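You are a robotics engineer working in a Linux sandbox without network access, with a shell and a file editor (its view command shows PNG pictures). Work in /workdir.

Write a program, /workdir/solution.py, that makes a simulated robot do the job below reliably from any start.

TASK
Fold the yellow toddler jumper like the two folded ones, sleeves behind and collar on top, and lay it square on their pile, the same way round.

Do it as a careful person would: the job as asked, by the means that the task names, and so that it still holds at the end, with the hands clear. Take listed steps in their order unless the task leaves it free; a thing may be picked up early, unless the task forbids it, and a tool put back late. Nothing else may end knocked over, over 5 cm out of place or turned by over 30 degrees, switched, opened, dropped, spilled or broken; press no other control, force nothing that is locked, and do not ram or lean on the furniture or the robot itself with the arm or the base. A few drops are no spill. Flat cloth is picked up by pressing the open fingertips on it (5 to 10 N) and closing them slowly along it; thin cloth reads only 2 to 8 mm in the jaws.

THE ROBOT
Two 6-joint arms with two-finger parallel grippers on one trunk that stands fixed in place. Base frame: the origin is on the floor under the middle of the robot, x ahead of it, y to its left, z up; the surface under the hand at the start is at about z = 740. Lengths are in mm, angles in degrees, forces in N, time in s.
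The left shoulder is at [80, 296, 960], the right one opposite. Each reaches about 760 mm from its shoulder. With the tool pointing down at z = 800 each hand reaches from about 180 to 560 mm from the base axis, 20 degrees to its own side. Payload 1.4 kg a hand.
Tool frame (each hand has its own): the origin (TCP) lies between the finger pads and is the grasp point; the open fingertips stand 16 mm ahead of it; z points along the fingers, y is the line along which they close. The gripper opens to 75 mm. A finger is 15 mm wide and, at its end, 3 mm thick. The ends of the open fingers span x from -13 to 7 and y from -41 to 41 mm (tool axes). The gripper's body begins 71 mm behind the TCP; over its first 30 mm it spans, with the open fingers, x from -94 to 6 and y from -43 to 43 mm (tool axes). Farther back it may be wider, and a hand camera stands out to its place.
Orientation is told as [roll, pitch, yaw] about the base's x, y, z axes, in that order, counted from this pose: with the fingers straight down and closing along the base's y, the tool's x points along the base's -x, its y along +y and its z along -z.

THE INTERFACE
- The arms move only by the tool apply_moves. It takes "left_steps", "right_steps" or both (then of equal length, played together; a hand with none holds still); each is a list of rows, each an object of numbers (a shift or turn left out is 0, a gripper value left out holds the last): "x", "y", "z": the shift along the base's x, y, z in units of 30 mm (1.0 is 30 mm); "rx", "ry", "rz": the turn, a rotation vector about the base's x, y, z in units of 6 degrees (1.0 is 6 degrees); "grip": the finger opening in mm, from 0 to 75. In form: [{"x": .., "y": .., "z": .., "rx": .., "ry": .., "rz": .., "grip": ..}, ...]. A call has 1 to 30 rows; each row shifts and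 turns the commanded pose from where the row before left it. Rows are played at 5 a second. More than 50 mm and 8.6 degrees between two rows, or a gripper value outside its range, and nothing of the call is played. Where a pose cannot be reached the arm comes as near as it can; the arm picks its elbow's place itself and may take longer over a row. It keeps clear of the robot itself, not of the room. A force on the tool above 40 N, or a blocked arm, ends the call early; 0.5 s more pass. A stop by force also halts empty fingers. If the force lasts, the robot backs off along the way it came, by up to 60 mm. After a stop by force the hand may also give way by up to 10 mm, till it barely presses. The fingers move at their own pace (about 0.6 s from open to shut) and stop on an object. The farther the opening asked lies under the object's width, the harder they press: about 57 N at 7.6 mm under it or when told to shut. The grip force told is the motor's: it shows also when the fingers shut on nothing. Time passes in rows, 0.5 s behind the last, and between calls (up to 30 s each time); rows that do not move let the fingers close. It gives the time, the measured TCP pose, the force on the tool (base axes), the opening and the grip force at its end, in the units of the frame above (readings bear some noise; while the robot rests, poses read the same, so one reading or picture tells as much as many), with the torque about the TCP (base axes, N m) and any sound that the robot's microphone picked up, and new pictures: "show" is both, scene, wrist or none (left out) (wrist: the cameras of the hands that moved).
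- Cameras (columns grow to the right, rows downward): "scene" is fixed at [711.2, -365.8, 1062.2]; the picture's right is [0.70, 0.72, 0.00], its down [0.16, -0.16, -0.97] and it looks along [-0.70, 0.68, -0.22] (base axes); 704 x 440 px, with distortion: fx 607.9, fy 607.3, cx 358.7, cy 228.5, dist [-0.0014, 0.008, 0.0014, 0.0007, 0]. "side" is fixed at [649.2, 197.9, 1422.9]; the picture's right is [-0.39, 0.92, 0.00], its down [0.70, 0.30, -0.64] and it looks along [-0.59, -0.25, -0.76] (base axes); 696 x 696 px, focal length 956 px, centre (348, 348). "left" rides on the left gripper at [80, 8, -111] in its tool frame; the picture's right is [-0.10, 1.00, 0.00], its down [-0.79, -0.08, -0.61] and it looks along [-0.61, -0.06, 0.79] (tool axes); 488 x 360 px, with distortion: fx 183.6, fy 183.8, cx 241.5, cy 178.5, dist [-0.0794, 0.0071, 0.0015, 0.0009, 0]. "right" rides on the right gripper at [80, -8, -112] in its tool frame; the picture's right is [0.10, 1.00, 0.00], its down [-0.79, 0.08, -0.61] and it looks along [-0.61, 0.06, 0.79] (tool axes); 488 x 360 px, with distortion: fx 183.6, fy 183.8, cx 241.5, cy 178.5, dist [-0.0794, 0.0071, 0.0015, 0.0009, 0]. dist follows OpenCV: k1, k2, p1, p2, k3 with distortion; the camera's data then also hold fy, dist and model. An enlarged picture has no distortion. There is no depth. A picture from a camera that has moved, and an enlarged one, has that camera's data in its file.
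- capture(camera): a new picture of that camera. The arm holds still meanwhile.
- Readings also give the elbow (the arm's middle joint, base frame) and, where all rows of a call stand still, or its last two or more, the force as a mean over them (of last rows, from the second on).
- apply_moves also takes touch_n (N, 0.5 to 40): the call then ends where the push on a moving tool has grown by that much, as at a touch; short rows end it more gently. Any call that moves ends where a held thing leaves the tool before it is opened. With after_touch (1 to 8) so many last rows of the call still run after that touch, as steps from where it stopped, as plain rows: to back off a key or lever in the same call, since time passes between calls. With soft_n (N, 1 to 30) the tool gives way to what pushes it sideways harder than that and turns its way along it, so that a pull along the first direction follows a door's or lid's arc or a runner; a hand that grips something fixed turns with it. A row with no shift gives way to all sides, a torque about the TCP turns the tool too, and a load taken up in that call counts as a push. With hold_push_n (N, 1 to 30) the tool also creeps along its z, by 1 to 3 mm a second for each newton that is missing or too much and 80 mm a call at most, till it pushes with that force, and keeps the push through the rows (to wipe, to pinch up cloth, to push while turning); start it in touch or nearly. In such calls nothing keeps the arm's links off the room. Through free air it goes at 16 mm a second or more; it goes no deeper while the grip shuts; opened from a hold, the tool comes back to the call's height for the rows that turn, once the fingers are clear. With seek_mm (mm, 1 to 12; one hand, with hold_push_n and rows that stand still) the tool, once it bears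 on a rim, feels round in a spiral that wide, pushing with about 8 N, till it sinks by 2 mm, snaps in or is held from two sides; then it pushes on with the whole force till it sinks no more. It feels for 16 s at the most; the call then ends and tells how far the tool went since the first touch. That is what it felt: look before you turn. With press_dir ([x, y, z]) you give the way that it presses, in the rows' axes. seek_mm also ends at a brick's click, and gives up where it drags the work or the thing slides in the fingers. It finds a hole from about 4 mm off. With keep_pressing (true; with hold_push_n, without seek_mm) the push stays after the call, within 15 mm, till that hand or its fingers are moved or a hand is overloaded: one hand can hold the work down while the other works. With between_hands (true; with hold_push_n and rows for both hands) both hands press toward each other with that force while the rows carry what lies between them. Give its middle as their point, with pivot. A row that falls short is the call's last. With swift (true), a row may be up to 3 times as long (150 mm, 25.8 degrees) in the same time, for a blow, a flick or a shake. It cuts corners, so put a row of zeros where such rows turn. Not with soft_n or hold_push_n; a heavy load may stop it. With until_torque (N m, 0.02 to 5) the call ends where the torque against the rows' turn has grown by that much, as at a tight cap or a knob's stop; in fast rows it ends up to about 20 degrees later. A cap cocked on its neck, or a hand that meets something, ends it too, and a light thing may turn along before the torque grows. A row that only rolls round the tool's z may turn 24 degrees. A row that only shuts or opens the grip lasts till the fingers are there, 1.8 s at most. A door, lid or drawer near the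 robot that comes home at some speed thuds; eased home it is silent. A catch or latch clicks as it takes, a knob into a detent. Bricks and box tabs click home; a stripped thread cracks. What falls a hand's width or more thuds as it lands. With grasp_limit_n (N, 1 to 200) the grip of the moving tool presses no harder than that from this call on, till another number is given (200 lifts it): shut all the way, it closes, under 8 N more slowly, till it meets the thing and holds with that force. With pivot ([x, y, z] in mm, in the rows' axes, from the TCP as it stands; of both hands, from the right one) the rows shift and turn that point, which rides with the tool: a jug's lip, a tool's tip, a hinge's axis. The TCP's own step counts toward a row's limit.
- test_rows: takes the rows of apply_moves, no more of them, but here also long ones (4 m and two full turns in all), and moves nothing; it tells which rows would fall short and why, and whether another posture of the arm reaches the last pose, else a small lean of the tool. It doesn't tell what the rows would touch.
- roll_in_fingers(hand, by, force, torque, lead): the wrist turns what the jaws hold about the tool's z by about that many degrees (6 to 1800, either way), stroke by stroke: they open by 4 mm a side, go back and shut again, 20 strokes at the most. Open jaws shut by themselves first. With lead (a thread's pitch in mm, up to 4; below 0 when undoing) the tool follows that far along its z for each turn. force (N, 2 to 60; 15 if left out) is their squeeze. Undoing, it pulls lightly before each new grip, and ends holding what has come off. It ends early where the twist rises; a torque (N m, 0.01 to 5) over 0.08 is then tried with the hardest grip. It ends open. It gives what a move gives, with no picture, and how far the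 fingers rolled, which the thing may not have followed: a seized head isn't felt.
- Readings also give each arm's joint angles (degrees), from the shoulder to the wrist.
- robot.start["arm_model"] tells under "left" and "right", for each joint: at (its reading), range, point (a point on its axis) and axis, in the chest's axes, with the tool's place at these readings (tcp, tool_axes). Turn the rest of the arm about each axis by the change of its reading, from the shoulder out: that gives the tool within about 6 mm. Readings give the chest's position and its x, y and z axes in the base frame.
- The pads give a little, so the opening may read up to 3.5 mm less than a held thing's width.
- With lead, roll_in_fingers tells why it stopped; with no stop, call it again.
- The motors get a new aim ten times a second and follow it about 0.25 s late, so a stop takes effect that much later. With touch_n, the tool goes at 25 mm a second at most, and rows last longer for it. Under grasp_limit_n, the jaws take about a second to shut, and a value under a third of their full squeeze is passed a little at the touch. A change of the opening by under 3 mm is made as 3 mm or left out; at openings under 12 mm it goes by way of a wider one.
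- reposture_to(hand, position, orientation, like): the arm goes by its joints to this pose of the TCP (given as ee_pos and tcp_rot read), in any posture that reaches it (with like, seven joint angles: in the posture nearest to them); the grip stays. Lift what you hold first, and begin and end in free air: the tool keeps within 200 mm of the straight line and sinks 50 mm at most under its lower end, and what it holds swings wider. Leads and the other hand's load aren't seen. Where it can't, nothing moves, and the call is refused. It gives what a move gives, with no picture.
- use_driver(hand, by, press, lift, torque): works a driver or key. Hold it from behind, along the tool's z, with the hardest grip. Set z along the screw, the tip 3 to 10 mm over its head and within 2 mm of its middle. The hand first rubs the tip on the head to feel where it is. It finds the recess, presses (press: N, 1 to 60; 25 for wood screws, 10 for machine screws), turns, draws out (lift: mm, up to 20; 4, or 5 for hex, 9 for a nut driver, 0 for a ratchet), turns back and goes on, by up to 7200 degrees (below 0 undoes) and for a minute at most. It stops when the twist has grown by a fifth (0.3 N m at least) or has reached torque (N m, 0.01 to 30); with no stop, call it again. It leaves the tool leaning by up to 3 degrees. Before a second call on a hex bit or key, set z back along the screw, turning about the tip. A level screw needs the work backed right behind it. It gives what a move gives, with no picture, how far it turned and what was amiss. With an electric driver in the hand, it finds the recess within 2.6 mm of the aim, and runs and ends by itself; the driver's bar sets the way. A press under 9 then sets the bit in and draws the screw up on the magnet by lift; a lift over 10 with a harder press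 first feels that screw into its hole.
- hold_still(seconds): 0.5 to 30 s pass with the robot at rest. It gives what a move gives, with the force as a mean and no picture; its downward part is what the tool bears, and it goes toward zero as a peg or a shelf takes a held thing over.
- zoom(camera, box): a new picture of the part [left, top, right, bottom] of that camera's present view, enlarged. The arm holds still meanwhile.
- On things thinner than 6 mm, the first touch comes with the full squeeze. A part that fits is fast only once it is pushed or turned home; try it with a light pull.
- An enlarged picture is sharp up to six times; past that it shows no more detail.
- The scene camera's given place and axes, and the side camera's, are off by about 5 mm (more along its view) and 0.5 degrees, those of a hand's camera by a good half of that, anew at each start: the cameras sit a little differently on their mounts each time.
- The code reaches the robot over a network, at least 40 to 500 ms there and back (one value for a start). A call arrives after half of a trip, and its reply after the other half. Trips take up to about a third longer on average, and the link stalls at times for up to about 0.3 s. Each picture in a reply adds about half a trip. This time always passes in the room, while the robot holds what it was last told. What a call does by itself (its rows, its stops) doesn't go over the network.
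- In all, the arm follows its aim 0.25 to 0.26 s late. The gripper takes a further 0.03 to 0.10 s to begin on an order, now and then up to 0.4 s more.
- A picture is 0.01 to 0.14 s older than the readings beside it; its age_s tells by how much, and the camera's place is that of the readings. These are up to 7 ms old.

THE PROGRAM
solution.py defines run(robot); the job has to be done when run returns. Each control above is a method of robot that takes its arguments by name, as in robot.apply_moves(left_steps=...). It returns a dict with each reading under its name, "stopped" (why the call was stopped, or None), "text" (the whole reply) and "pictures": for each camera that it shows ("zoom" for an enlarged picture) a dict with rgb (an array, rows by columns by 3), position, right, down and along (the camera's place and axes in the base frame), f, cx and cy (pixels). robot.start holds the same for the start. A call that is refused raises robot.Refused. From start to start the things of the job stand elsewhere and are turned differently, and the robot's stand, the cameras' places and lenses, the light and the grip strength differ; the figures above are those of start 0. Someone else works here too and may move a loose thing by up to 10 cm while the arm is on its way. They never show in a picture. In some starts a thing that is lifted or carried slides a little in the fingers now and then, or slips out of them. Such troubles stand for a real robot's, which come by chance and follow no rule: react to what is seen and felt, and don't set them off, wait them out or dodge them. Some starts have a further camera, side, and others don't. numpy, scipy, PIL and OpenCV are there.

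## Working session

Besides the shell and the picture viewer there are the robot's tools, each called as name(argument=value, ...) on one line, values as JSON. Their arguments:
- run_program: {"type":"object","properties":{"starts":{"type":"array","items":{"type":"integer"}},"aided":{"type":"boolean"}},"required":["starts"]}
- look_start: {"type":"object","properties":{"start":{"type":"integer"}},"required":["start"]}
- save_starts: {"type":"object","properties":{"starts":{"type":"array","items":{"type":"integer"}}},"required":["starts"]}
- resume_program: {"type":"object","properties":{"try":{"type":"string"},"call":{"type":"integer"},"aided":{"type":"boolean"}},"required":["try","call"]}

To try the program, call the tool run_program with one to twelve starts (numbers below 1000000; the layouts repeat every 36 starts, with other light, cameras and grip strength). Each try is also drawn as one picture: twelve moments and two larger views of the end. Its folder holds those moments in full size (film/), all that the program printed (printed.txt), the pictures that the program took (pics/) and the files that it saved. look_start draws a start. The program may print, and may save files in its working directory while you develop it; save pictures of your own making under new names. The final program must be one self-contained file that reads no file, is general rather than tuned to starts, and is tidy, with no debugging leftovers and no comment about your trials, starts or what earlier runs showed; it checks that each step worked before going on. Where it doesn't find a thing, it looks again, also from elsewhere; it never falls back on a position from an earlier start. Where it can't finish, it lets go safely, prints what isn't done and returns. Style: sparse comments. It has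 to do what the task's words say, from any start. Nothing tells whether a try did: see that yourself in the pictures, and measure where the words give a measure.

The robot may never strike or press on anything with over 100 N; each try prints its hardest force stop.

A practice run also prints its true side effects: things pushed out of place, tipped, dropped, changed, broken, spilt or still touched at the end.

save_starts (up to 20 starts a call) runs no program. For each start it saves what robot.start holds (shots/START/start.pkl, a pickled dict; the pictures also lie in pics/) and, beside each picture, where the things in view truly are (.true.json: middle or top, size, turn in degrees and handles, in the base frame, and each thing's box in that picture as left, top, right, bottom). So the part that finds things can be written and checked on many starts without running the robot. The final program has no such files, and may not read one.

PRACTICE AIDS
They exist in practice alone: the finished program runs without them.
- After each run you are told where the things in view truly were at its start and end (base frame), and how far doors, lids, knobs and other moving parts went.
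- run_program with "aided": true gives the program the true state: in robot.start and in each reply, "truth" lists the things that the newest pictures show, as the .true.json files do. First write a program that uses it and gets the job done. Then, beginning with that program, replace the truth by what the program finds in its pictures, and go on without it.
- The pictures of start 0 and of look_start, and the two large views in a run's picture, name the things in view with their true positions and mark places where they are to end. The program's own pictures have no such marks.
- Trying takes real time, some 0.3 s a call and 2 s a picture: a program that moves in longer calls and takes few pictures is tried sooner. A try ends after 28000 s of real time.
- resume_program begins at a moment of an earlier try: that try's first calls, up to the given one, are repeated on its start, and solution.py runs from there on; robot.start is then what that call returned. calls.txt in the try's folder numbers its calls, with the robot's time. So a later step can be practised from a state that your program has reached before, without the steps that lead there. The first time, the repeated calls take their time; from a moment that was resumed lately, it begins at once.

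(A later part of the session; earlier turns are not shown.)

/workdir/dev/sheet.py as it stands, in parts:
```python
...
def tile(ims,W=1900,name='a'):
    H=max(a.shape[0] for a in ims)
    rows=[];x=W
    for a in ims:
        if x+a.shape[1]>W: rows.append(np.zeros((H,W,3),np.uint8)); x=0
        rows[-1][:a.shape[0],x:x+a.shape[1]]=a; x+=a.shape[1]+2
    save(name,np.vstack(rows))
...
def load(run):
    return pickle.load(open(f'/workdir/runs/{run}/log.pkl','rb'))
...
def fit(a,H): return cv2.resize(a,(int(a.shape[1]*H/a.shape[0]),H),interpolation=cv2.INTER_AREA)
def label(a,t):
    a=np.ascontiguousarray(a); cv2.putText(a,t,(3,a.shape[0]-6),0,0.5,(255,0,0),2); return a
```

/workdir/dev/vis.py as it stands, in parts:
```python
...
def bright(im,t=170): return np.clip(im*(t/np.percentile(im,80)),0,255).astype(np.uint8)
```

run_program(starts=[0,1,2,3,4,5,6,7,8,9,10,11])

```text
start 0: the program ran to its end; ended at 128 s after 66 calls; force stops 0; side effects: none; picture: runs/016_start0/film.png
truly, at the start (base frame, mm): yellow toddler jumper middle [359.0, 101.0, 742.0], its own corners (two of the hem, then the upper outer ends) [[259.0, 454.0, 746.0], [257.0, -252.0, 746.0], [500.0, -64.0, 741.0], [501.0, 265.0, 741.0]], the middle of its top edge [542.0, 100.0, 742.0], 100% lying open; folded toddler jumper middle [302.0, -454.0, 778.0], turned -89.0 degrees; folded toddler jumper middle [296.0, -447.0, 753.0], turned -91.0 degrees
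truly, at the end (base frame, mm): yellow toddler jumper middle [428.0, 19.0, 749.0], its own corners (two of the hem, then the upper outer ends) [[557.0, 101.0, 760.0], [558.0, -35.0, 748.0], [288.0, -27.0, 762.0], [284.0, 98.0, 761.0]], the middle of its top edge [242.0, 10.0, 742.0], 49% lying open; folded toddler jumper middle [302.0, -454.0, 778.0], turned -89.0 degrees; folded toddler jumper middle [296.0, -447.0, 753.0], turned -91.0 degrees

start 1: the program ran to its end; ended at 143 s after 66 calls; force stops 0; side effects: none; picture: runs/016_start1/film.png
truly, at the start (base frame, mm): yellow toddler jumper middle [442.0, 12.0, 742.0], its own corners (two of the hem, then the upper outer ends) [[362.0, 371.0, 746.0], [320.0, -334.0, 746.0], [574.0, -160.0, 741.0], [593.0, 168.0, 741.0]], the middle of its top edge [625.0, 1.0, 742.0], 100% lying open; folded toddler jumper middle [352.0, -554.0, 778.0], turned -89.0 degrees; folded toddler jumper middle [346.0, -547.0, 753.0], turned -91.0 degrees
truly, at the end (base frame, mm): yellow toddler jumper middle [425.0, 5.0, 749.0], its own corners (two of the hem, then the upper outer ends) [[523.0, -14.0, 749.0], [503.0, 15.0, 758.0], [299.0, -67.0, 770.0], [308.0, 61.0, 746.0]], the middle of its top edge [244.0, -2.0, 742.0], 53% lying open

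start 2: the program ran to its end; ended at 150 s after 66 calls; force stops 0; side effects: none; picture: runs/016_start2/film.png
truly, at the start (base frame, mm): yellow toddler jumper middle [430.0, 66.0, 742.0], its own corners (two of the hem, then the upper outer ends) [[313.0, 414.0, 746.0], [346.0, -291.0, 746.0], [579.0, -91.0, 741.0], [564.0, 237.0, 741.0]], the middle of its top edge [613.0, 75.0, 742.0], 100% lying open
truly, at the end (base frame, mm): yellow toddler jumper middle [447.0, 6.0, 749.0], its own corners (two of the hem, then the upper outer ends) [[525.0, -18.0, 752.0], [577.0, -10.0, 758.0], [315.0, -59.0, 765.0], [323.0, 45.0, 753.0]], the middle of its top edge [263.0, 0.0, 742.0], 50% lying open; folded toddler jumper middle [352.0, -504.0, 778.0], turned -89.0 degrees; folded toddler jumper middle [346.0, -497.0, 753.0], turned -91.0 degrees

start 3: the program ran to its end; ended at 137 s after 66 calls; force stops 0; side effects: none; picture: runs/016_start3/film.png
truly, at the start (base frame, mm): yellow toddler jumper middle [466.0, -47.0, 742.0], its own corners (two of the hem, then the upper outer ends) [[368.0, 307.0, 746.0], [363.0, -399.0, 746.0], [606.0, -212.0, 741.0], [609.0, 116.0, 741.0]], the middle of its top edge [649.0, -48.0, 742.0], 100% lying open; folded toddler jumper middle [352.0, -604.0, 778.0], turned -89.0 degrees; folded toddler jumper middle [346.0, -597.0, 753.0], turned -91.0 degrees
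truly, at the end (base frame, mm): yellow toddler jumper middle [428.0, 12.0, 749.0], its own corners (two of the hem, then the upper outer ends) [[557.0, 58.0, 755.0], [543.0, -7.0, 748.0], [303.0, -66.0, 767.0], [282.0, 55.0, 749.0]], the middle of its top edge [242.0, -4.0, 742.0], 47% lying open

start 4: the program ran to its end; ended at 134 s after 66 calls; force stops 0; side effects: none; picture: runs/016_start4/film.png
truly, at the start (base frame, mm): yellow toddler jumper middle [441.0, 1.0, 742.0], its own corners (two of the hem, then the upper outer ends) [[350.0, 357.0, 746.0], [330.0, -349.0, 746.0], [578.0, -167.0, 741.0], [587.0, 161.0, 741.0]], the middle of its top edge [624.0, -4.0, 742.0], 100% lying open
truly, at the end (base frame, mm): yellow toddler jumper middle [428.0, 12.0, 750.0], its own corners (two of the hem, then the upper outer ends) [[550.0, 45.0, 756.0], [492.0, -3.0, 755.0], [286.0, -18.0, 757.0], [290.0, 63.0, 748.0]], the middle of its top edge [243.0, 0.0, 742.0], 47% lying open

start 5: the program ran to its end; ended at 125 s after 66 calls; force stops 0; side effects: none; picture: runs/016_start5/film.png
truly, at the start (base frame, mm): yellow toddler jumper middle [380.0, 68.0, 742.0], its own corners (two of the hem, then the upper outer ends) [[299.0, 426.0, 746.0], [260.0, -279.0, 746.0], [512.0, -104.0, 741.0], [531.0, 224.0, 741.0]], the middle of its top edge [563.0, 58.0, 742.0], 100% lying open; folded toddler jumper middle [302.0, -504.0, 778.0], turned -89.0 degrees; folded toddler jumper middle [296.0, -497.0, 753.0], turned -91.0 degrees
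truly, at the end (base frame, mm): yellow toddler jumper middle [435.0, -1.0, 749.0], its own corners (two of the hem, then the upper outer ends) [[571.0, 39.0, 749.0], [523.0, -40.0, 753.0], [345.0, -84.0, 769.0], [317.0, 73.0, 773.0]], the middle of its top edge [251.0, -8.0, 742.0], 47% lying open; folded toddler jumper middle [302.0, -504.0, 778.0], turned -89.0 degrees; folded toddler jumper middle [296.0, -497.0, 753.0], turned -91.0 degrees

start 6: the program ran to its end; ended at 187 s after 79 calls; force stops 0; side effects: none; picture: runs/016_start6/film.png
truly, at the start (base frame, mm): yellow toddler jumper middle [463.0, -100.0, 742.0], its own corners (two of the hem, then the upper outer ends) [[362.0, 253.0, 746.0], [362.0, -453.0, 746.0], [605.0, -265.0, 741.0], [605.0, 64.0, 741.0]], the middle of its top edge [646.0, -100.0, 742.0], 100% lying open; folded toddler jumper middle [402.0, -604.0, 778.0], turned -89.0 degrees; folded toddler jumper middle [396.0, -597.0, 753.0], turned -91.0 degrees
truly, at the end (base frame, mm): yellow toddler jumper middle [448.0, -9.0, 751.0], its own corners (two of the hem, then the upper outer ends) [[583.0, 49.0, 770.0], [529.0, -127.0, 746.0], [304.0, -56.0, 763.0], [311.0, 54.0, 763.0]], the middle of its top edge [263.0, -8.0, 742.0], 47% lying open

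start 7: the program ran to its end; ended at 152 s after 79 calls; force stops 0; side effects: none; picture: runs/016_start7/film.png
truly, at the start (base frame, mm): yellow toddler jumper middle [413.0, 50.0, 742.0], its own corners (two of the hem, then the upper outer ends) [[312.0, 403.0, 746.0], [312.0, -303.0, 746.0], [555.0, -115.0, 741.0], [555.0, 214.0, 741.0]], the middle of its top edge [596.0, 50.0, 742.0], 100% lying open
truly, at the end (base frame, mm): yellow toddler jumper middle [446.0, 4.0, 751.0], its own corners (two of the hem, then the upper outer ends) [[600.0, 68.0, 742.0], [515.0, -104.0, 746.0], [302.0, -77.0, 759.0], [349.0, 66.0, 761.0]], the middle of its top edge [254.0, -2.0, 742.0], 47% lying open; folded toddler jumper middle [352.0, -454.0, 778.0], turned -89.0 degrees; folded toddler jumper middle [346.0, -447.0, 753.0], turned -91.0 degrees

start 8: the program ran to its end; ended at 163 s after 79 calls; force stops 0; side effects: none; picture: runs/016_start8/film.png
truly, at the start (base frame, mm): yellow toddler jumper middle [413.0, 0.0, 742.0], its own corners (two of the hem, then the upper outer ends) [[312.0, 353.0, 746.0], [312.0, -353.0, 746.0], [555.0, -165.0, 741.0], [555.0, 164.0, 741.0]], the middle of its top edge [596.0, 0.0, 742.0], 100% lying open; folded toddler jumper middle [352.0, -504.0, 778.0], turned -89.0 degrees; folded toddler jumper middle [346.0, -497.0, 753.0], turned -91.0 degrees
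truly, at the end (base frame, mm): yellow toddler jumper middle [450.0, -1.0, 750.0], its own corners (two of the hem, then the upper outer ends) [[573.0, 25.0, 752.0], [592.0, -34.0, 758.0], [328.0, -85.0, 777.0], [312.0, 48.0, 765.0]], the middle of its top edge [266.0, -2.0, 742.0], 47% lying open; folded toddler jumper middle [352.0, -504.0, 778.0], turned -89.0 degrees; folded toddler jumper middle [346.0, -497.0, 753.0], turned -91.0 degrees

start 9: the program ran to its end; ended at 40 s after 16 calls; force stops 0; side effects: none; picture: runs/016_start9/film.png
truly, at the start (base frame, mm): yellow toddler jumper middle [363.0, -100.0, 742.0], its own corners (two of the hem, then the upper outer ends) [[262.0, 253.0, 746.0], [262.0, -453.0, 746.0], [505.0, -264.0, 741.0], [505.0, 64.0, 741.0]], the middle of its top edge [546.0, -100.0, 742.0], 100% lying open; folded toddler jumper middle [302.0, -604.0, 778.0], turned -89.0 degrees; folded toddler jumper middle [296.0, -597.0, 753.0], turned -91.0 degrees
truly, at the end (base frame, mm): yellow toddler jumper middle [340.0, -99.0, 744.0], its own corners (two of the hem, then the upper outer ends) [[189.0, 87.0, 743.0], [184.0, -286.0, 745.0], [474.0, -228.0, 764.0], [478.0, 39.0, 767.0]], the middle of its top edge [537.0, -100.0, 742.0], 88% lying open; folded toddler jumper middle [296.0, -597.0, 753.0], turned -91.0 degrees; folded toddler jumper middle [302.0, -604.0, 778.0], turned -89.0 degrees
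FAILED 16 Stopped('out of reach') ['fold_sleeves', 'move', 'play']

start 10: the program ran to its end; ended at 156 s after 79 calls; force stops 0; side effects: none; picture: runs/016_start10/film.png
truly, at the start (base frame, mm): yellow toddler jumper middle [463.0, -50.0, 742.0], its own corners (two of the hem, then the upper outer ends) [[362.0, 303.0, 746.0], [362.0, -403.0, 746.0], [605.0, -215.0, 741.0], [605.0, 114.0, 741.0]], the middle of its top edge [646.0, -50.0, 742.0], 100% lying open; folded toddler jumper middle [402.0, -554.0, 778.0], turned -89.0 degrees; folded toddler jumper middle [396.0, -547.0, 753.0], turned -91.0 degrees
truly, at the end (base frame, mm): yellow toddler jumper middle [429.0, 17.0, 750.0], its own corners (two of the hem, then the upper outer ends) [[555.0, 80.0, 753.0], [537.0, 22.0, 752.0], [291.0, -34.0, 760.0], [288.0, 44.0, 761.0]], the middle of its top edge [246.0, 2.0, 742.0], 47% lying open

start 11: the program ran to its end; ended at 159 s after 74 calls; force stops 0; side effects: wren jumper is still touched; picture: runs/016_start11/film.png
truly, at the start (base frame, mm): yellow toddler jumper middle [363.0, 50.0, 742.0], its own corners (two of the hem, then the upper outer ends) [[262.0, 403.0, 746.0], [262.0, -303.0, 746.0], [505.0, -114.0, 741.0], [505.0, 214.0, 741.0]], the middle of its top edge [546.0, 50.0, 742.0], 100% lying open; folded toddler jumper middle [302.0, -454.0, 778.0], turned -89.0 degrees; folded toddler jumper middle [296.0, -447.0, 753.0], turned -91.0 degrees
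truly, at the end (base frame, mm): yellow toddler jumper middle [446.0, -17.0, 750.0], its own corners (two of the hem, then the upper outer ends) [[577.0, 14.0, 755.0], [568.0, -80.0, 757.0], [327.0, -72.0, 777.0], [321.0, 52.0, 767.0]], the middle of its top edge [265.0, -5.0, 742.0], 49% lying open
FAILED 74 Stopped('out of reach') ['fold_sides', 'turn_in', 'move', 'play']
```

```bash
cd /workdir/dev; for s in 0 1 2 3 4 5 6 7 8 9 10 11; do echo "== $s"; grep "NOTE\|    |" ../runs/016_start$s/log.txt | grep -v "jumper\|turn in" | cut -c6-170; done; python3 tv.py 016 0,1,2,3,4,5 fold_sides 235 1.42 6;  cp ../v/a.png ../v/b.png; python3 tv.py 016 6,7,8,10,11 fold_sides 235 1.42 6
```

```text
== 0
variant 26 104 {'s': 165, 'shift': -5, 'roll': 20, 'k': 0.88, 'last': 185, 'hem_first': False, 'repairs': 1}
on face [237.4   7.2   1.4 365.5]
widths [[137, 144, 156, 146, 138, 127, 122], [148, 161, 185, 176, 157, 146, 129]]
widths [[101, 110, 100, 106, 116, 117, 104], [92, 91, 97, 102, 105, 114, 107]]
widths [[101, 108, 102, 104, 90, 93, 86], [92, 91, 97, 106, 107, 102, 99]]
== 1
variant 30 104 {'s': 165, 'shift': -5, 'roll': 20, 'k': 0.88, 'last': 185, 'hem_first': False, 'repairs': 1}
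on face [245.1   4.   -0.5 353.9]
widths [[136, 162, 175, 179, 182, 184, 181], [145, 169, 176, 176, 181, 183, 172]]
widths [[98, 112, 115, 135, 188, 104, 101], [103, 101, 98, 108, 163, 95, 98]]
widths [[102, 116, 125, 121, 108, 104, 97], [105, 105, 102, 102, 101, 99, 100]]
== 2
variant 34 104 {'s': 165, 'shift': -5, 'roll': 20, 'k': 0.88, 'last': 185, 'hem_first': False, 'repairs': 1}
on face [248.6   0.6   1.1 357.5]
widths [[138, 159, 170, 179, 186, 185, 176], [143, 154, 163, 170, 167, 154, 143]]
widths [[88, 97, 106, 113, 188, 123, 126], [97, 100, 99, 106, 109, 118, 119]]
widths [[86, 97, 106, 111, 114, 117, 122], [101, 104, 103, 100, 89, 76, 71]]
== 3
variant 26 116 {'s': 165, 'shift': -5, 'roll': 20, 'k': 0.88, 'last': 185, 'hem_first': False, 'repairs': 1}
on face [232.7   4.7   1.3 364.5]
widths [[154, 164, 187, 184, 157, 140, 123], [159, 177, 200, 195, 172, 155, 132]]
widths [[96, 93, 101, 106, 105, 108, 107], [95, 89, 90, 101, 124, 125, 114]]
widths [[94, 93, 95, 98, 87, 82, 77], [93, 89, 90, 95, 94, 98, 108]]
== 4
variant 30 116 {'s': 165, 'shift': -5, 'roll': 20, 'k': 0.88, 'last': 185, 'hem_first': False, 'repairs': 1}
on face [234.2   7.9   1.4 365.4]
widths [[151, 159, 178, 173, 152, 138, 124], [159, 176, 199, 202, 180, 165, 134]]
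widths [[95, 99, 108, 111, 115, 120, 116], [91, 92, 93, 94, 148, 111, 126]]
widths [[95, 97, 102, 99, 92, 74, 76], [91, 90, 93, 94, 90, 97, 112]]
== 5
variant 34 116 {'s': 165, 'shift': -5, 'roll': 20, 'k': 0.88, 'last': 185, 'hem_first': False, 'repairs': 1}
on face [241.6   3.7  -1.2 361.3]
widths [[151, 172, 183, 188, 183, 161, 131], [160, 167, 180, 173, 154, 145, 122]]
widths [[97, 96, 99, 102, 114, 117, 109], [88, 87, 86, 89, 129, 99, 104]]
widths [[97, 98, 95, 96, 91, 89, 89], [88, 87, 86, 89, 94, 96, 106]]
== 6
variant 26 104 {'s': 140, 'shift': -5, 'roll': 20, 'k': 0.88, 'last': 185, 'hem_first': True, 'repairs': 1}
on face [243.8  -1.3  -1.8 366.2]
widths [[142, 160, 182, 177, 159, 144, 134], [145, 151, 161, 146, 134, 123, 118]]
widths [[136, 152, 168, 171, 145, 120, 93], [143, 149, 160, 146, 132, 119, 118]]
widths [[84, 90, 100, 109, 123, 122, 111], [95, 99, 103, 120, 130, 123, 111]]
widths [[84, 88, 98, 97, 89, 80, 71], [95, 99, 106, 106, 110, 117, 102]]
== 7
variant 30 104 {'s': 140, 'shift': -5, 'roll': 20, 'k': 0.88, 'last': 185, 'hem_first': True, 'repairs': 1}
on face [244.4   3.2   1.3 360.3]
widths [[123, 152, 163, 162, 162, 161, 156], [136, 147, 164, 151, 145, 138, 133]]
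widths [[91, 136, 145, 144, 130, 111, 84], [136, 139, 163, 153, 133, 114, 95]]
widths [[81, 98, 109, 110, 120, 113, 92], [96, 105, 119, 134, 137, 118, 79]]
widths [[77, 102, 116, 116, 100, 73, 76], [96, 97, 100, 91, 95, 106, 75]]
== 8
variant 34 104 {'s': 140, 'shift': -5, 'roll': 20, 'k': 0.88, 'last': 185, 'hem_first': True, 'repairs': 1}
on face [249.2  -5.    2.  357. ]
widths [[153, 167, 179, 180, 156, 138, 127], [142, 152, 160, 168, 163, 149, 138]]
widths [[141, 159, 165, 176, 146, 120, 85], [138, 150, 154, 156, 147, 121, 98]]
widths [[93, 95, 101, 108, 126, 128, 111], [100, 102, 108, 107, 115, 121, 108]]
widths [[89, 95, 101, 100, 90, 88, 89], [100, 102, 108, 106, 95, 83, 74]]
== 9
variant 26 116 {'s': 140, 'shift': -5, 'roll': 20, 'k': 0.88, 'last': 185, 'hem_first': True, 'repairs': 1}
 right hand out of reach, approached as far as the arm can: row 3 (row 3: the arm would meet the robot's body; short by 17.0 mm and 0.0 degrees)
FAILED Stopped('out of reach') [('do', 671), ('fold_sleeves', 595), ('move', 371), ('play', 360)]
== 10
variant 30 116 {'s': 140, 'shift': -5, 'roll': 20, 'k': 0.88, 'last': 185, 'hem_first': True, 'repairs': 1}
on face [236.4  -3.7   2.  366.5]
widths [[154, 162, 176, 163, 145, 133, 128], [151, 166, 182, 183, 165, 150, 130]]
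widths [[144, 158, 172, 163, 135, 121, 104], [147, 160, 180, 183, 165, 151, 94]]
widths [[90, 92, 100, 120, 128, 125, 99], [93, 93, 96, 123, 151, 136, 126]]
widths [[90, 88, 96, 97, 86, 89, 85], [93, 93, 92, 93, 93, 93, 98]]
== 11
variant 34 116 {'s': 140, 'shift': -5, 'roll': 20, 'k': 0.88, 'last': 185, 'hem_first': True, 'repairs': 1}
on face [245.4   6.1  -2.1 355.5]
widths [[147, 163, 184, 179, 163, 151, 132], [152, 170, 176, 182, 188, 178, 167]]
widths [[129, 151, 168, 173, 149, 123, 106], [140, 162, 160, 152, 136, 104, 99]]
widths [[93, 95, 104, 113, 131, 127, 110], [100, 104, 110, 112, 114, 104, 101]]
 left hand out of reach, approached as far as the arm can: row 5 (row 5: the arm would meet the other arm; short by 12.0 mm and 2.0 degrees)
FAILED Stopped('out of reach') [('do', 673), ('fold_sides', 581), ('turn_in', 529), ('move', 371), ('play', 360)]
```

View /workdir/v/b.png

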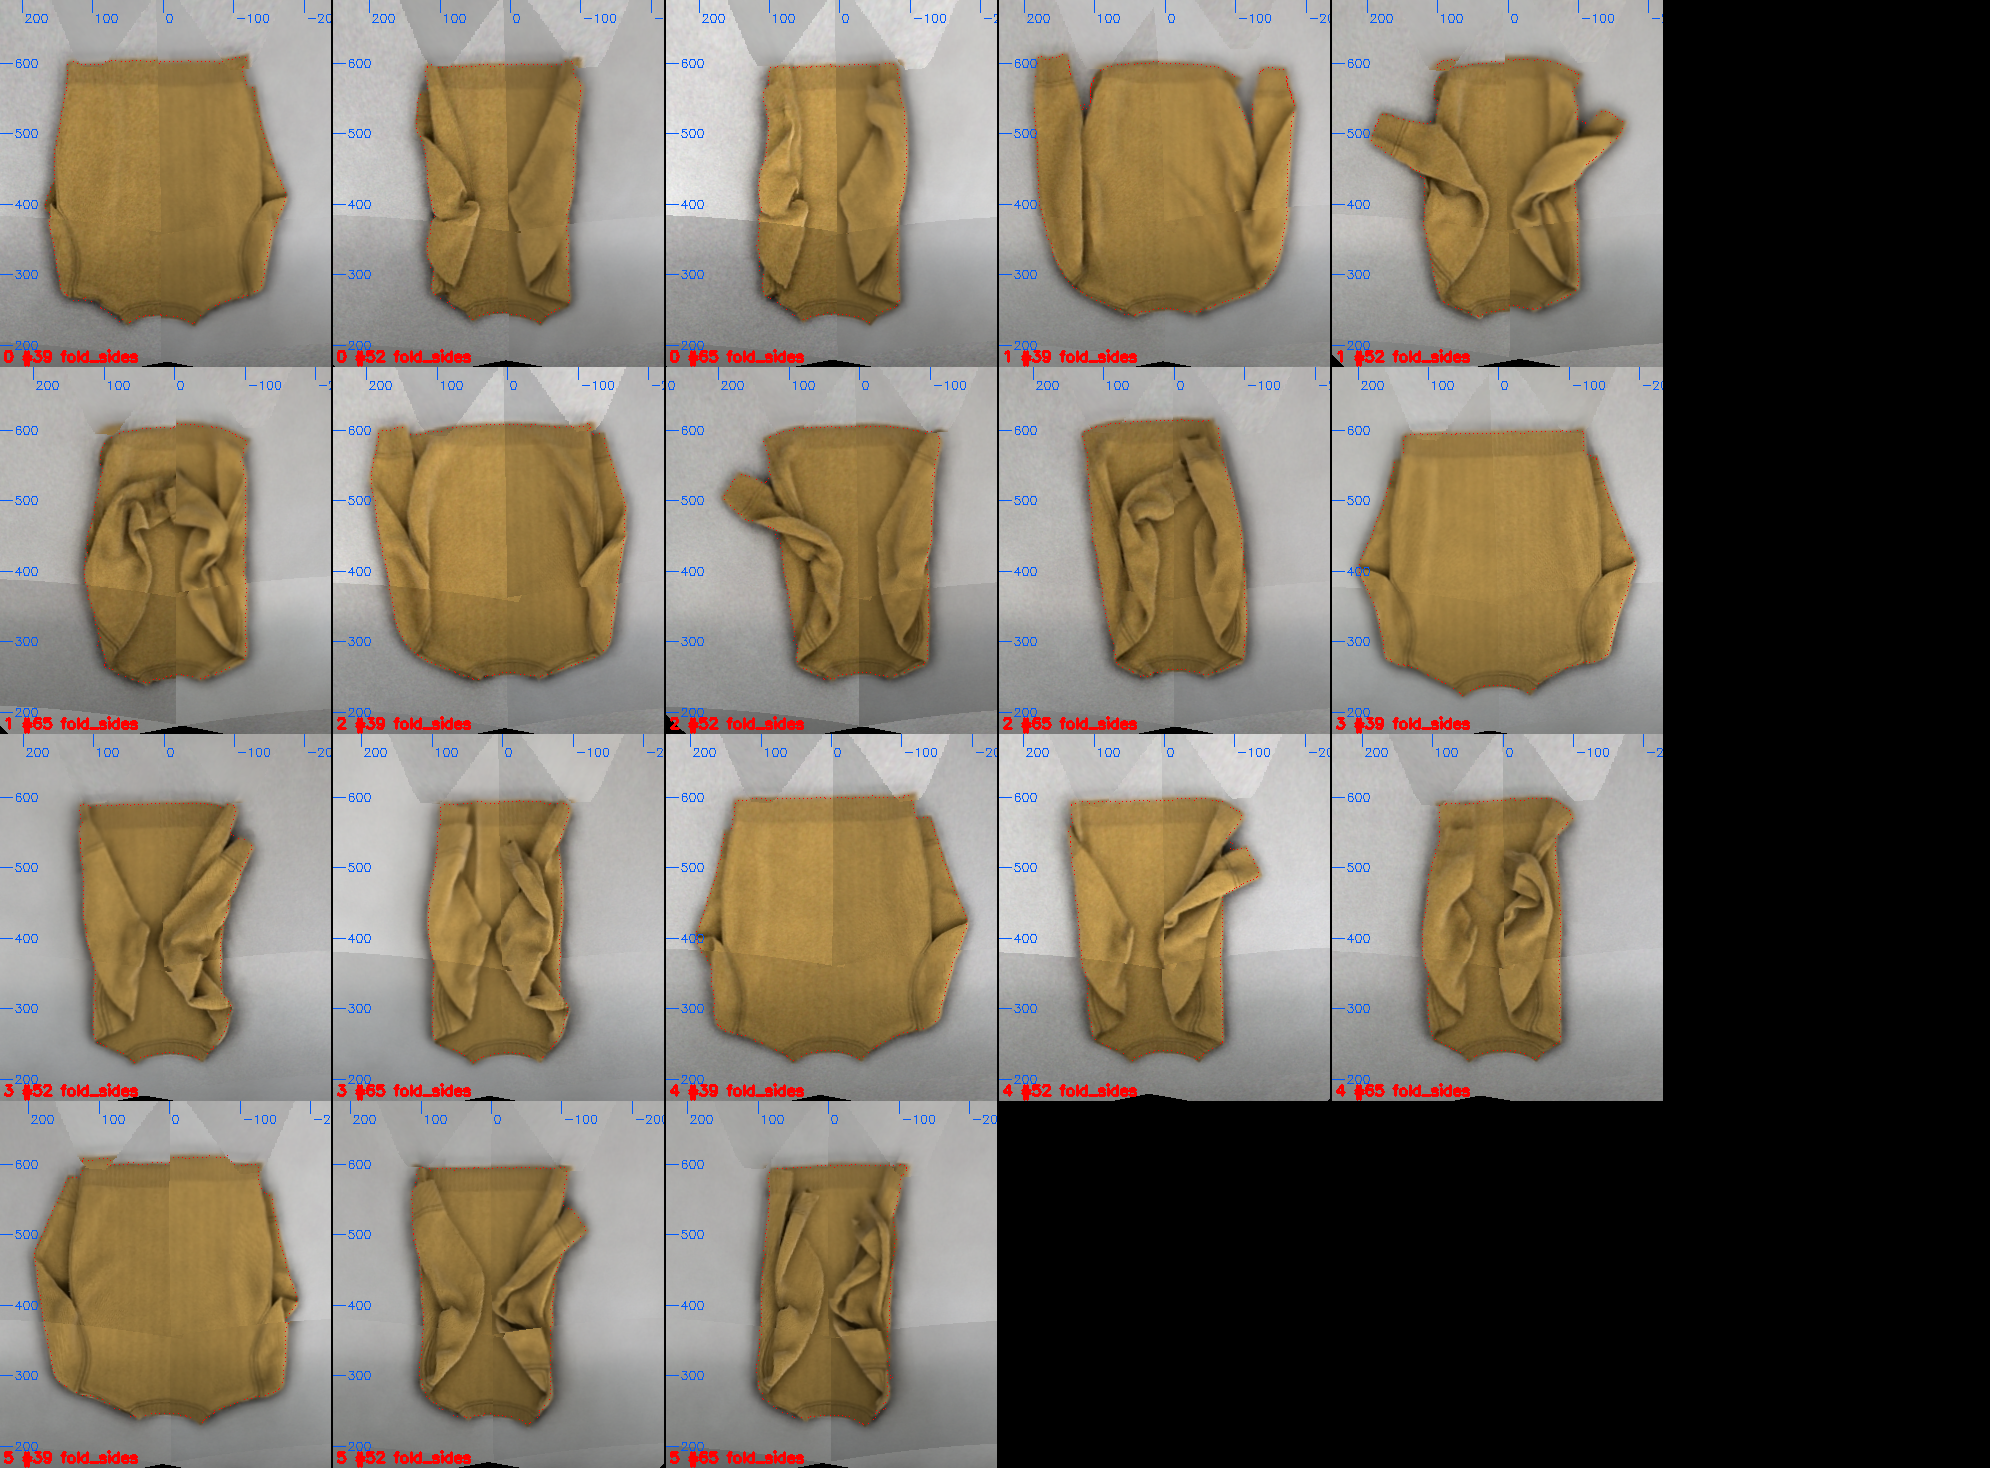

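View /workdir/v/a.png

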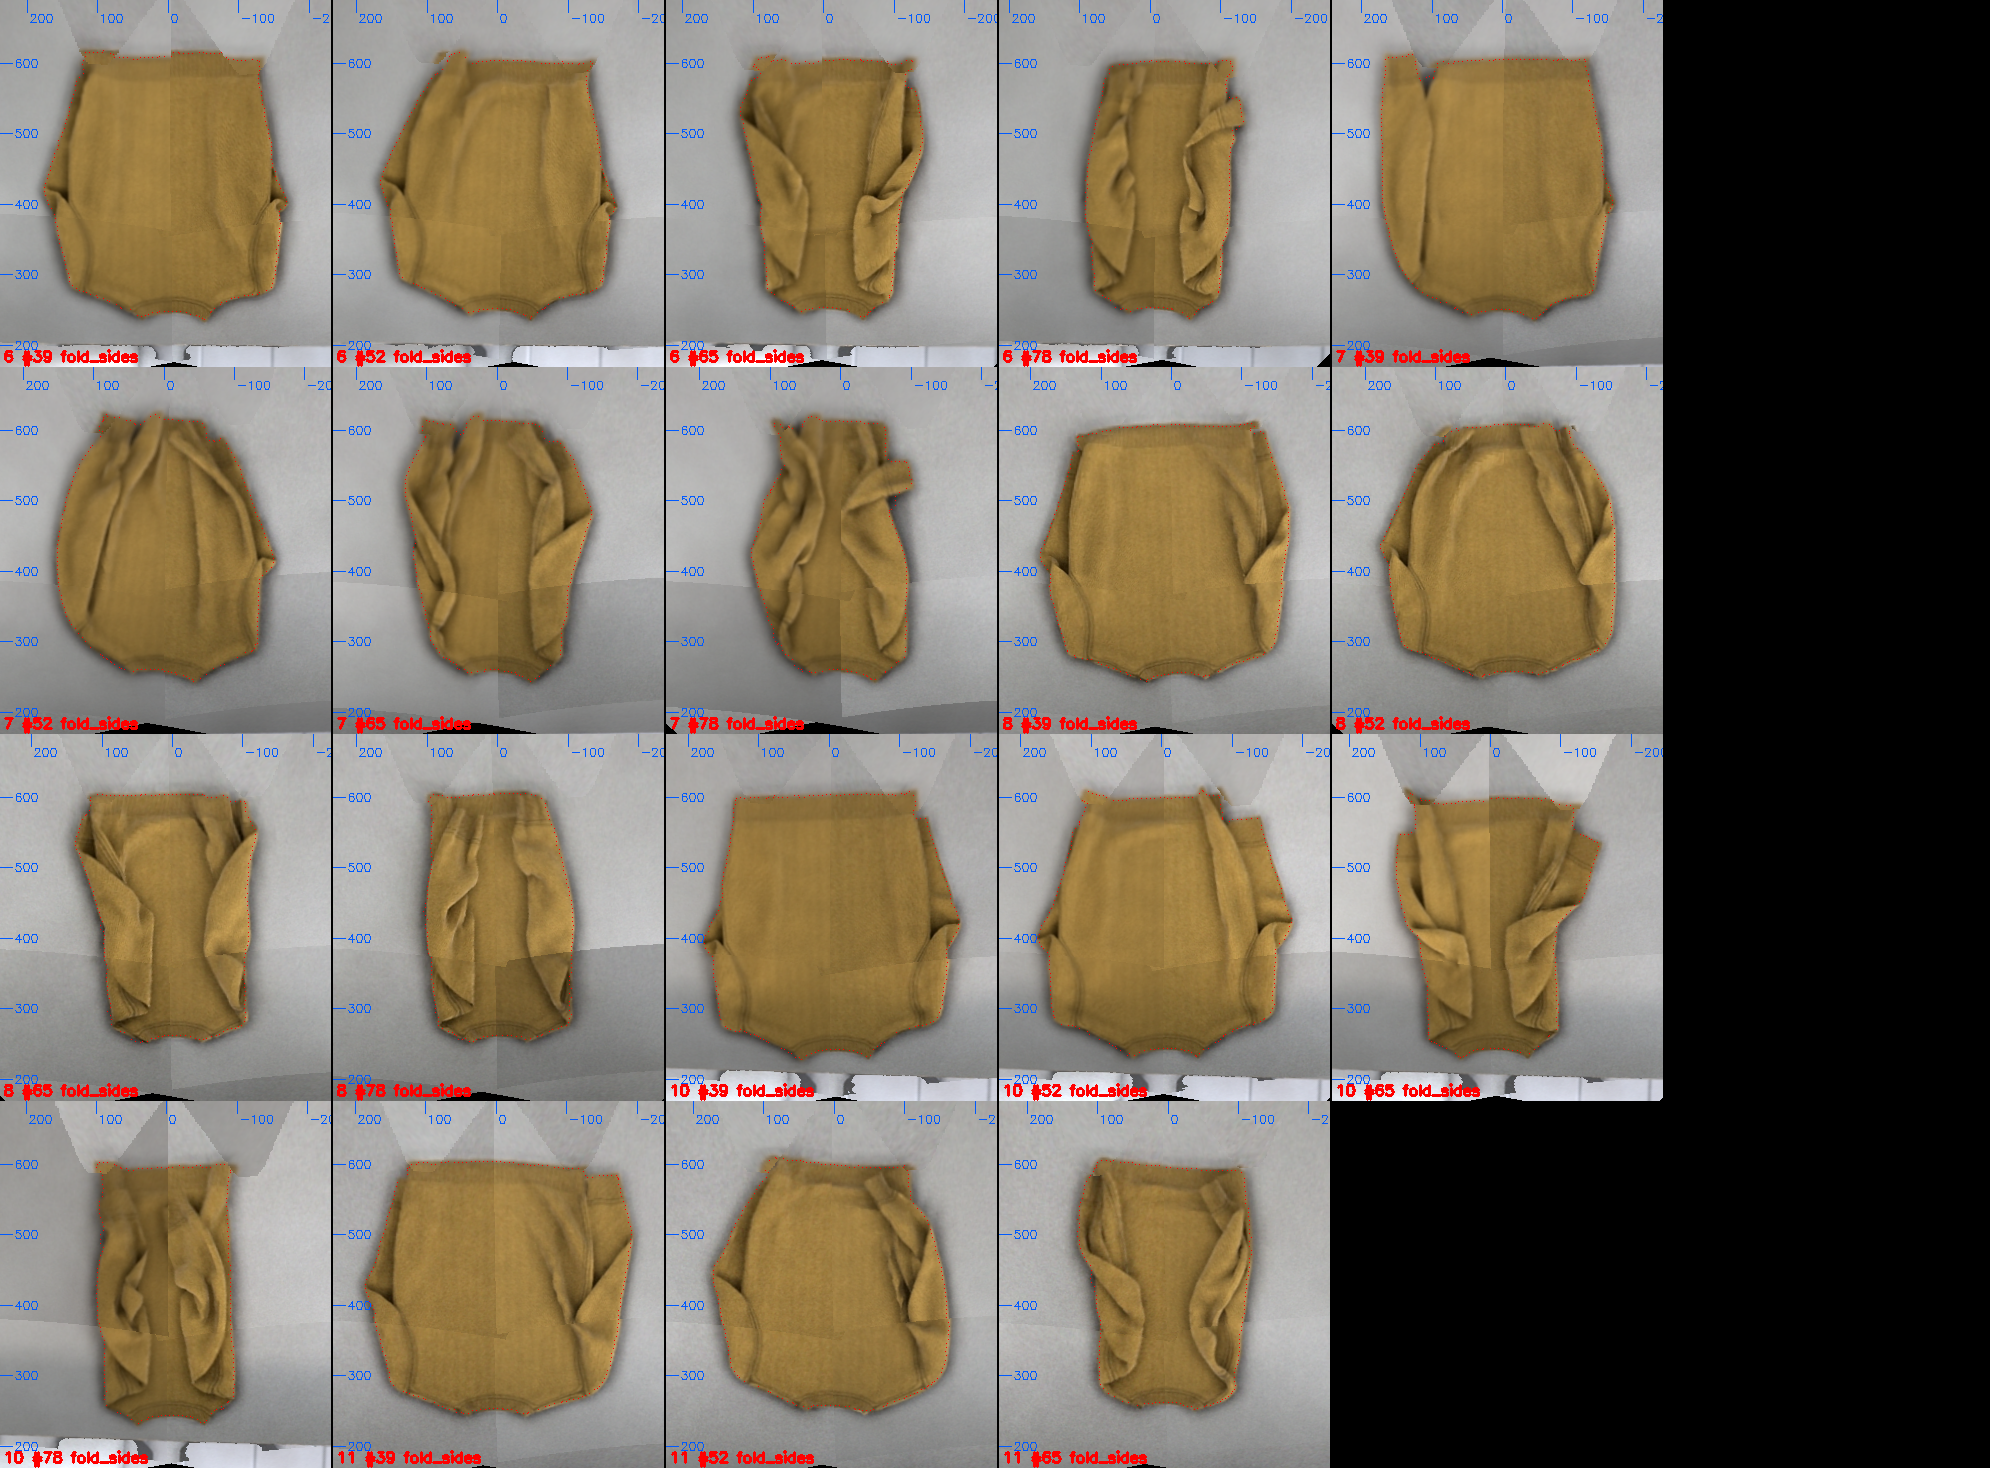

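```bash
cd /workdir/dev; grep -A2 "^#4[0-9] \|^#5[01] " ../runs/016_start3/log.txt | grep -v "^--" | cut -c1-150; python3 - <<'E'
from sheet import *
ims=[]
for run in ('016_start0','016_start3','016_start4','016_start5','015_start0','015_start9'):
    log=load(run)[1]
    k=[i for i,(t,r,c) in enumerate(log) if t.endswith('turn_in/pinch') and r.get('pictures')][0]
    for cam in ('left','right'):
        a=bright(log[k][1]['pictures'][cam]['rgb'],150)[::-1,::-1]
        ims.append(label(fit(a[20:300,100:390],470),f'{run} {cam} {log[k][1][cam+"_grip_width"]}'))
tile(ims,1990)
E
```

```text
#40 fold_sides/on_face/survey/look apply_moves t=79.7 real 721 
    l 4 tip [479.9 131.  943.6] [-2.7, -8.3, -1.4] err [-3.1  0.9  0.1] F [-2.7, 1.3, -0.7] w 0.0 44.2
    r 4 tip [ 486.4 -116.7  949.7] [4.3, -9.8, -0.1] err [0.4 1.9 3. ] F [-3.5, -1.2, -1.3] w 0.0 44.7
#41 fold_sides/turn_in apply_moves t=81.7 real 724 
    l 4 tip [396.5 190.9 811.6] [0.2, -0.3, -0.1] err [ 0.5 -0.5  1.8] F [1.3, -0.6, 0.1] w 31.9 0.1
    r 4 tip [ 410.3 -175.7  811.7] [0.9, -1.7, 1.5] err [1.1 1.9 0.5] F [1.3, 0.4, 0.6] w 31.9 0.1
#42 fold_sides/turn_in/pinch apply_moves t=82.6 real 725 
    l 1 tip [396.1 191.5 772.8] [0.2, -0.2, -0.1] err [0.1 0.1 3.1] F [-0.9, 0.1, 0.5] w 31.9 0.0
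    r 1 tip [ 410.4 -174.7  774.2] [1.0, -2.1, 1.5] err [1.1 2.8 3. ] F [-0.2, -0.5, 0.7] w 31.9 0.0
#43 fold_sides/turn_in/pinch apply_moves t=84.4 real 746 
    l 6 tip [397.4 191.  742.1] [0.1, -0.6, -0.1] err [ 5.5 -3.  13.5] F [-0.2, 0.3, 6.7] w 31.9 0.1
    r 6 tip [ 410.6 -176.3  742. ] [1.1, -2.4, 1.4] err [ 5.3  3.7 12.6] F [-0.4, -0.9, 6.9] w 31.9 0.0
#44 fold_sides/turn_in/pinch apply_moves t=86.9 real 796 
    l 9 tip [397.5 187.7 741.7] [-0.6, -0.5, 0.0] err [ 5.7 -7.2 13.1] F [0.5, -1.5, 9.0] w 4.1 8.6
    r 9 tip [ 409.6 -172.4  742.1] [2.0, -2.3, 1.5] err [ 4.4  6.6 12.7] F [-2.2, -0.5, 6.6] w 4.1 8.4
#45 fold_sides/turn_in/pinch apply_moves t=88.4 real 829 
    l 4 tip [392.4 188.5 753.6] [-0.2, 0.2, -0.2] err [-3.4 -2.8 -4.1] F [-1.4, 1.4, 0.2] w 3.8 7.0
    r 4 tip [ 406.8 -174.3  757.8] [1.9, -1.8, 1.4] err [-2.5  3.2 -1.4] F [0.3, -0.2, -0.7] w 3.8 6.6
#46 fold_sides/turn_in apply_moves t=92.5 real 908 
    l 16 tip [395.1  35.  755.1] [19.6, 0.4, -0.3] err [-0.2 -0.3  0.4] F [-0.6, 1.2, 0.6] w 3.8 7.0
    r 16 tip [ 409.9 -177.9  762.8] [25.5, -2.4, 1.6] err [0.6 1.3 3.1] F [-1.0, -0.7, 0.4] w 3.8 7.0
#47 fold_sides/turn_in apply_moves t=93.9 real 925 
    l 1 tip [395.4  33.4 757.4] [19.8, 0.2, -0.3] err [-0.   0.2  1.7] F [-0.3, 1.2, 0.2] w 31.6 0.2
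#48 fold_sides/turn_in apply_moves t=97.2 real 963 
    l 13 tip [399.4 282.5 888.1] [0.9, -0.3, 0.2] err [ 1.2 -0.9 -0.9] F [1.4, -0.6, -0.4] w 31.6 0.3
#49 fold_sides/turn_in apply_moves t=101.5 real 1026 
    r 18 tip [395.4   7.3 759. ] [-18.3, -6.1, 1.4] err [-0.7 -0.5  3.8] F [-0.4, 0.0, -0.2] w 3.8 6.8
#50 fold_sides/turn_in apply_moves t=102.8 real 1045 
    r 1 tip [396.2   8.8 758.4] [-18.4, -6.8, 1.6] err [ 0.2 -1.1  2.1] F [0.8, -0.1, 0.0] w 31.9 0.1
#51 fold_sides/turn_in apply_moves t=105.8 real 1067 
    r 11 tip [ 403.7 -105.7  911.2] [1.2, -1.9, 1.3] err [ 2.7 -0.7  0.8] F [0.8, 1.2, -0.2] w 31.9 0.0
#52 fold_sides/again/survey/look apply_moves t=107.2 real 1070 
```

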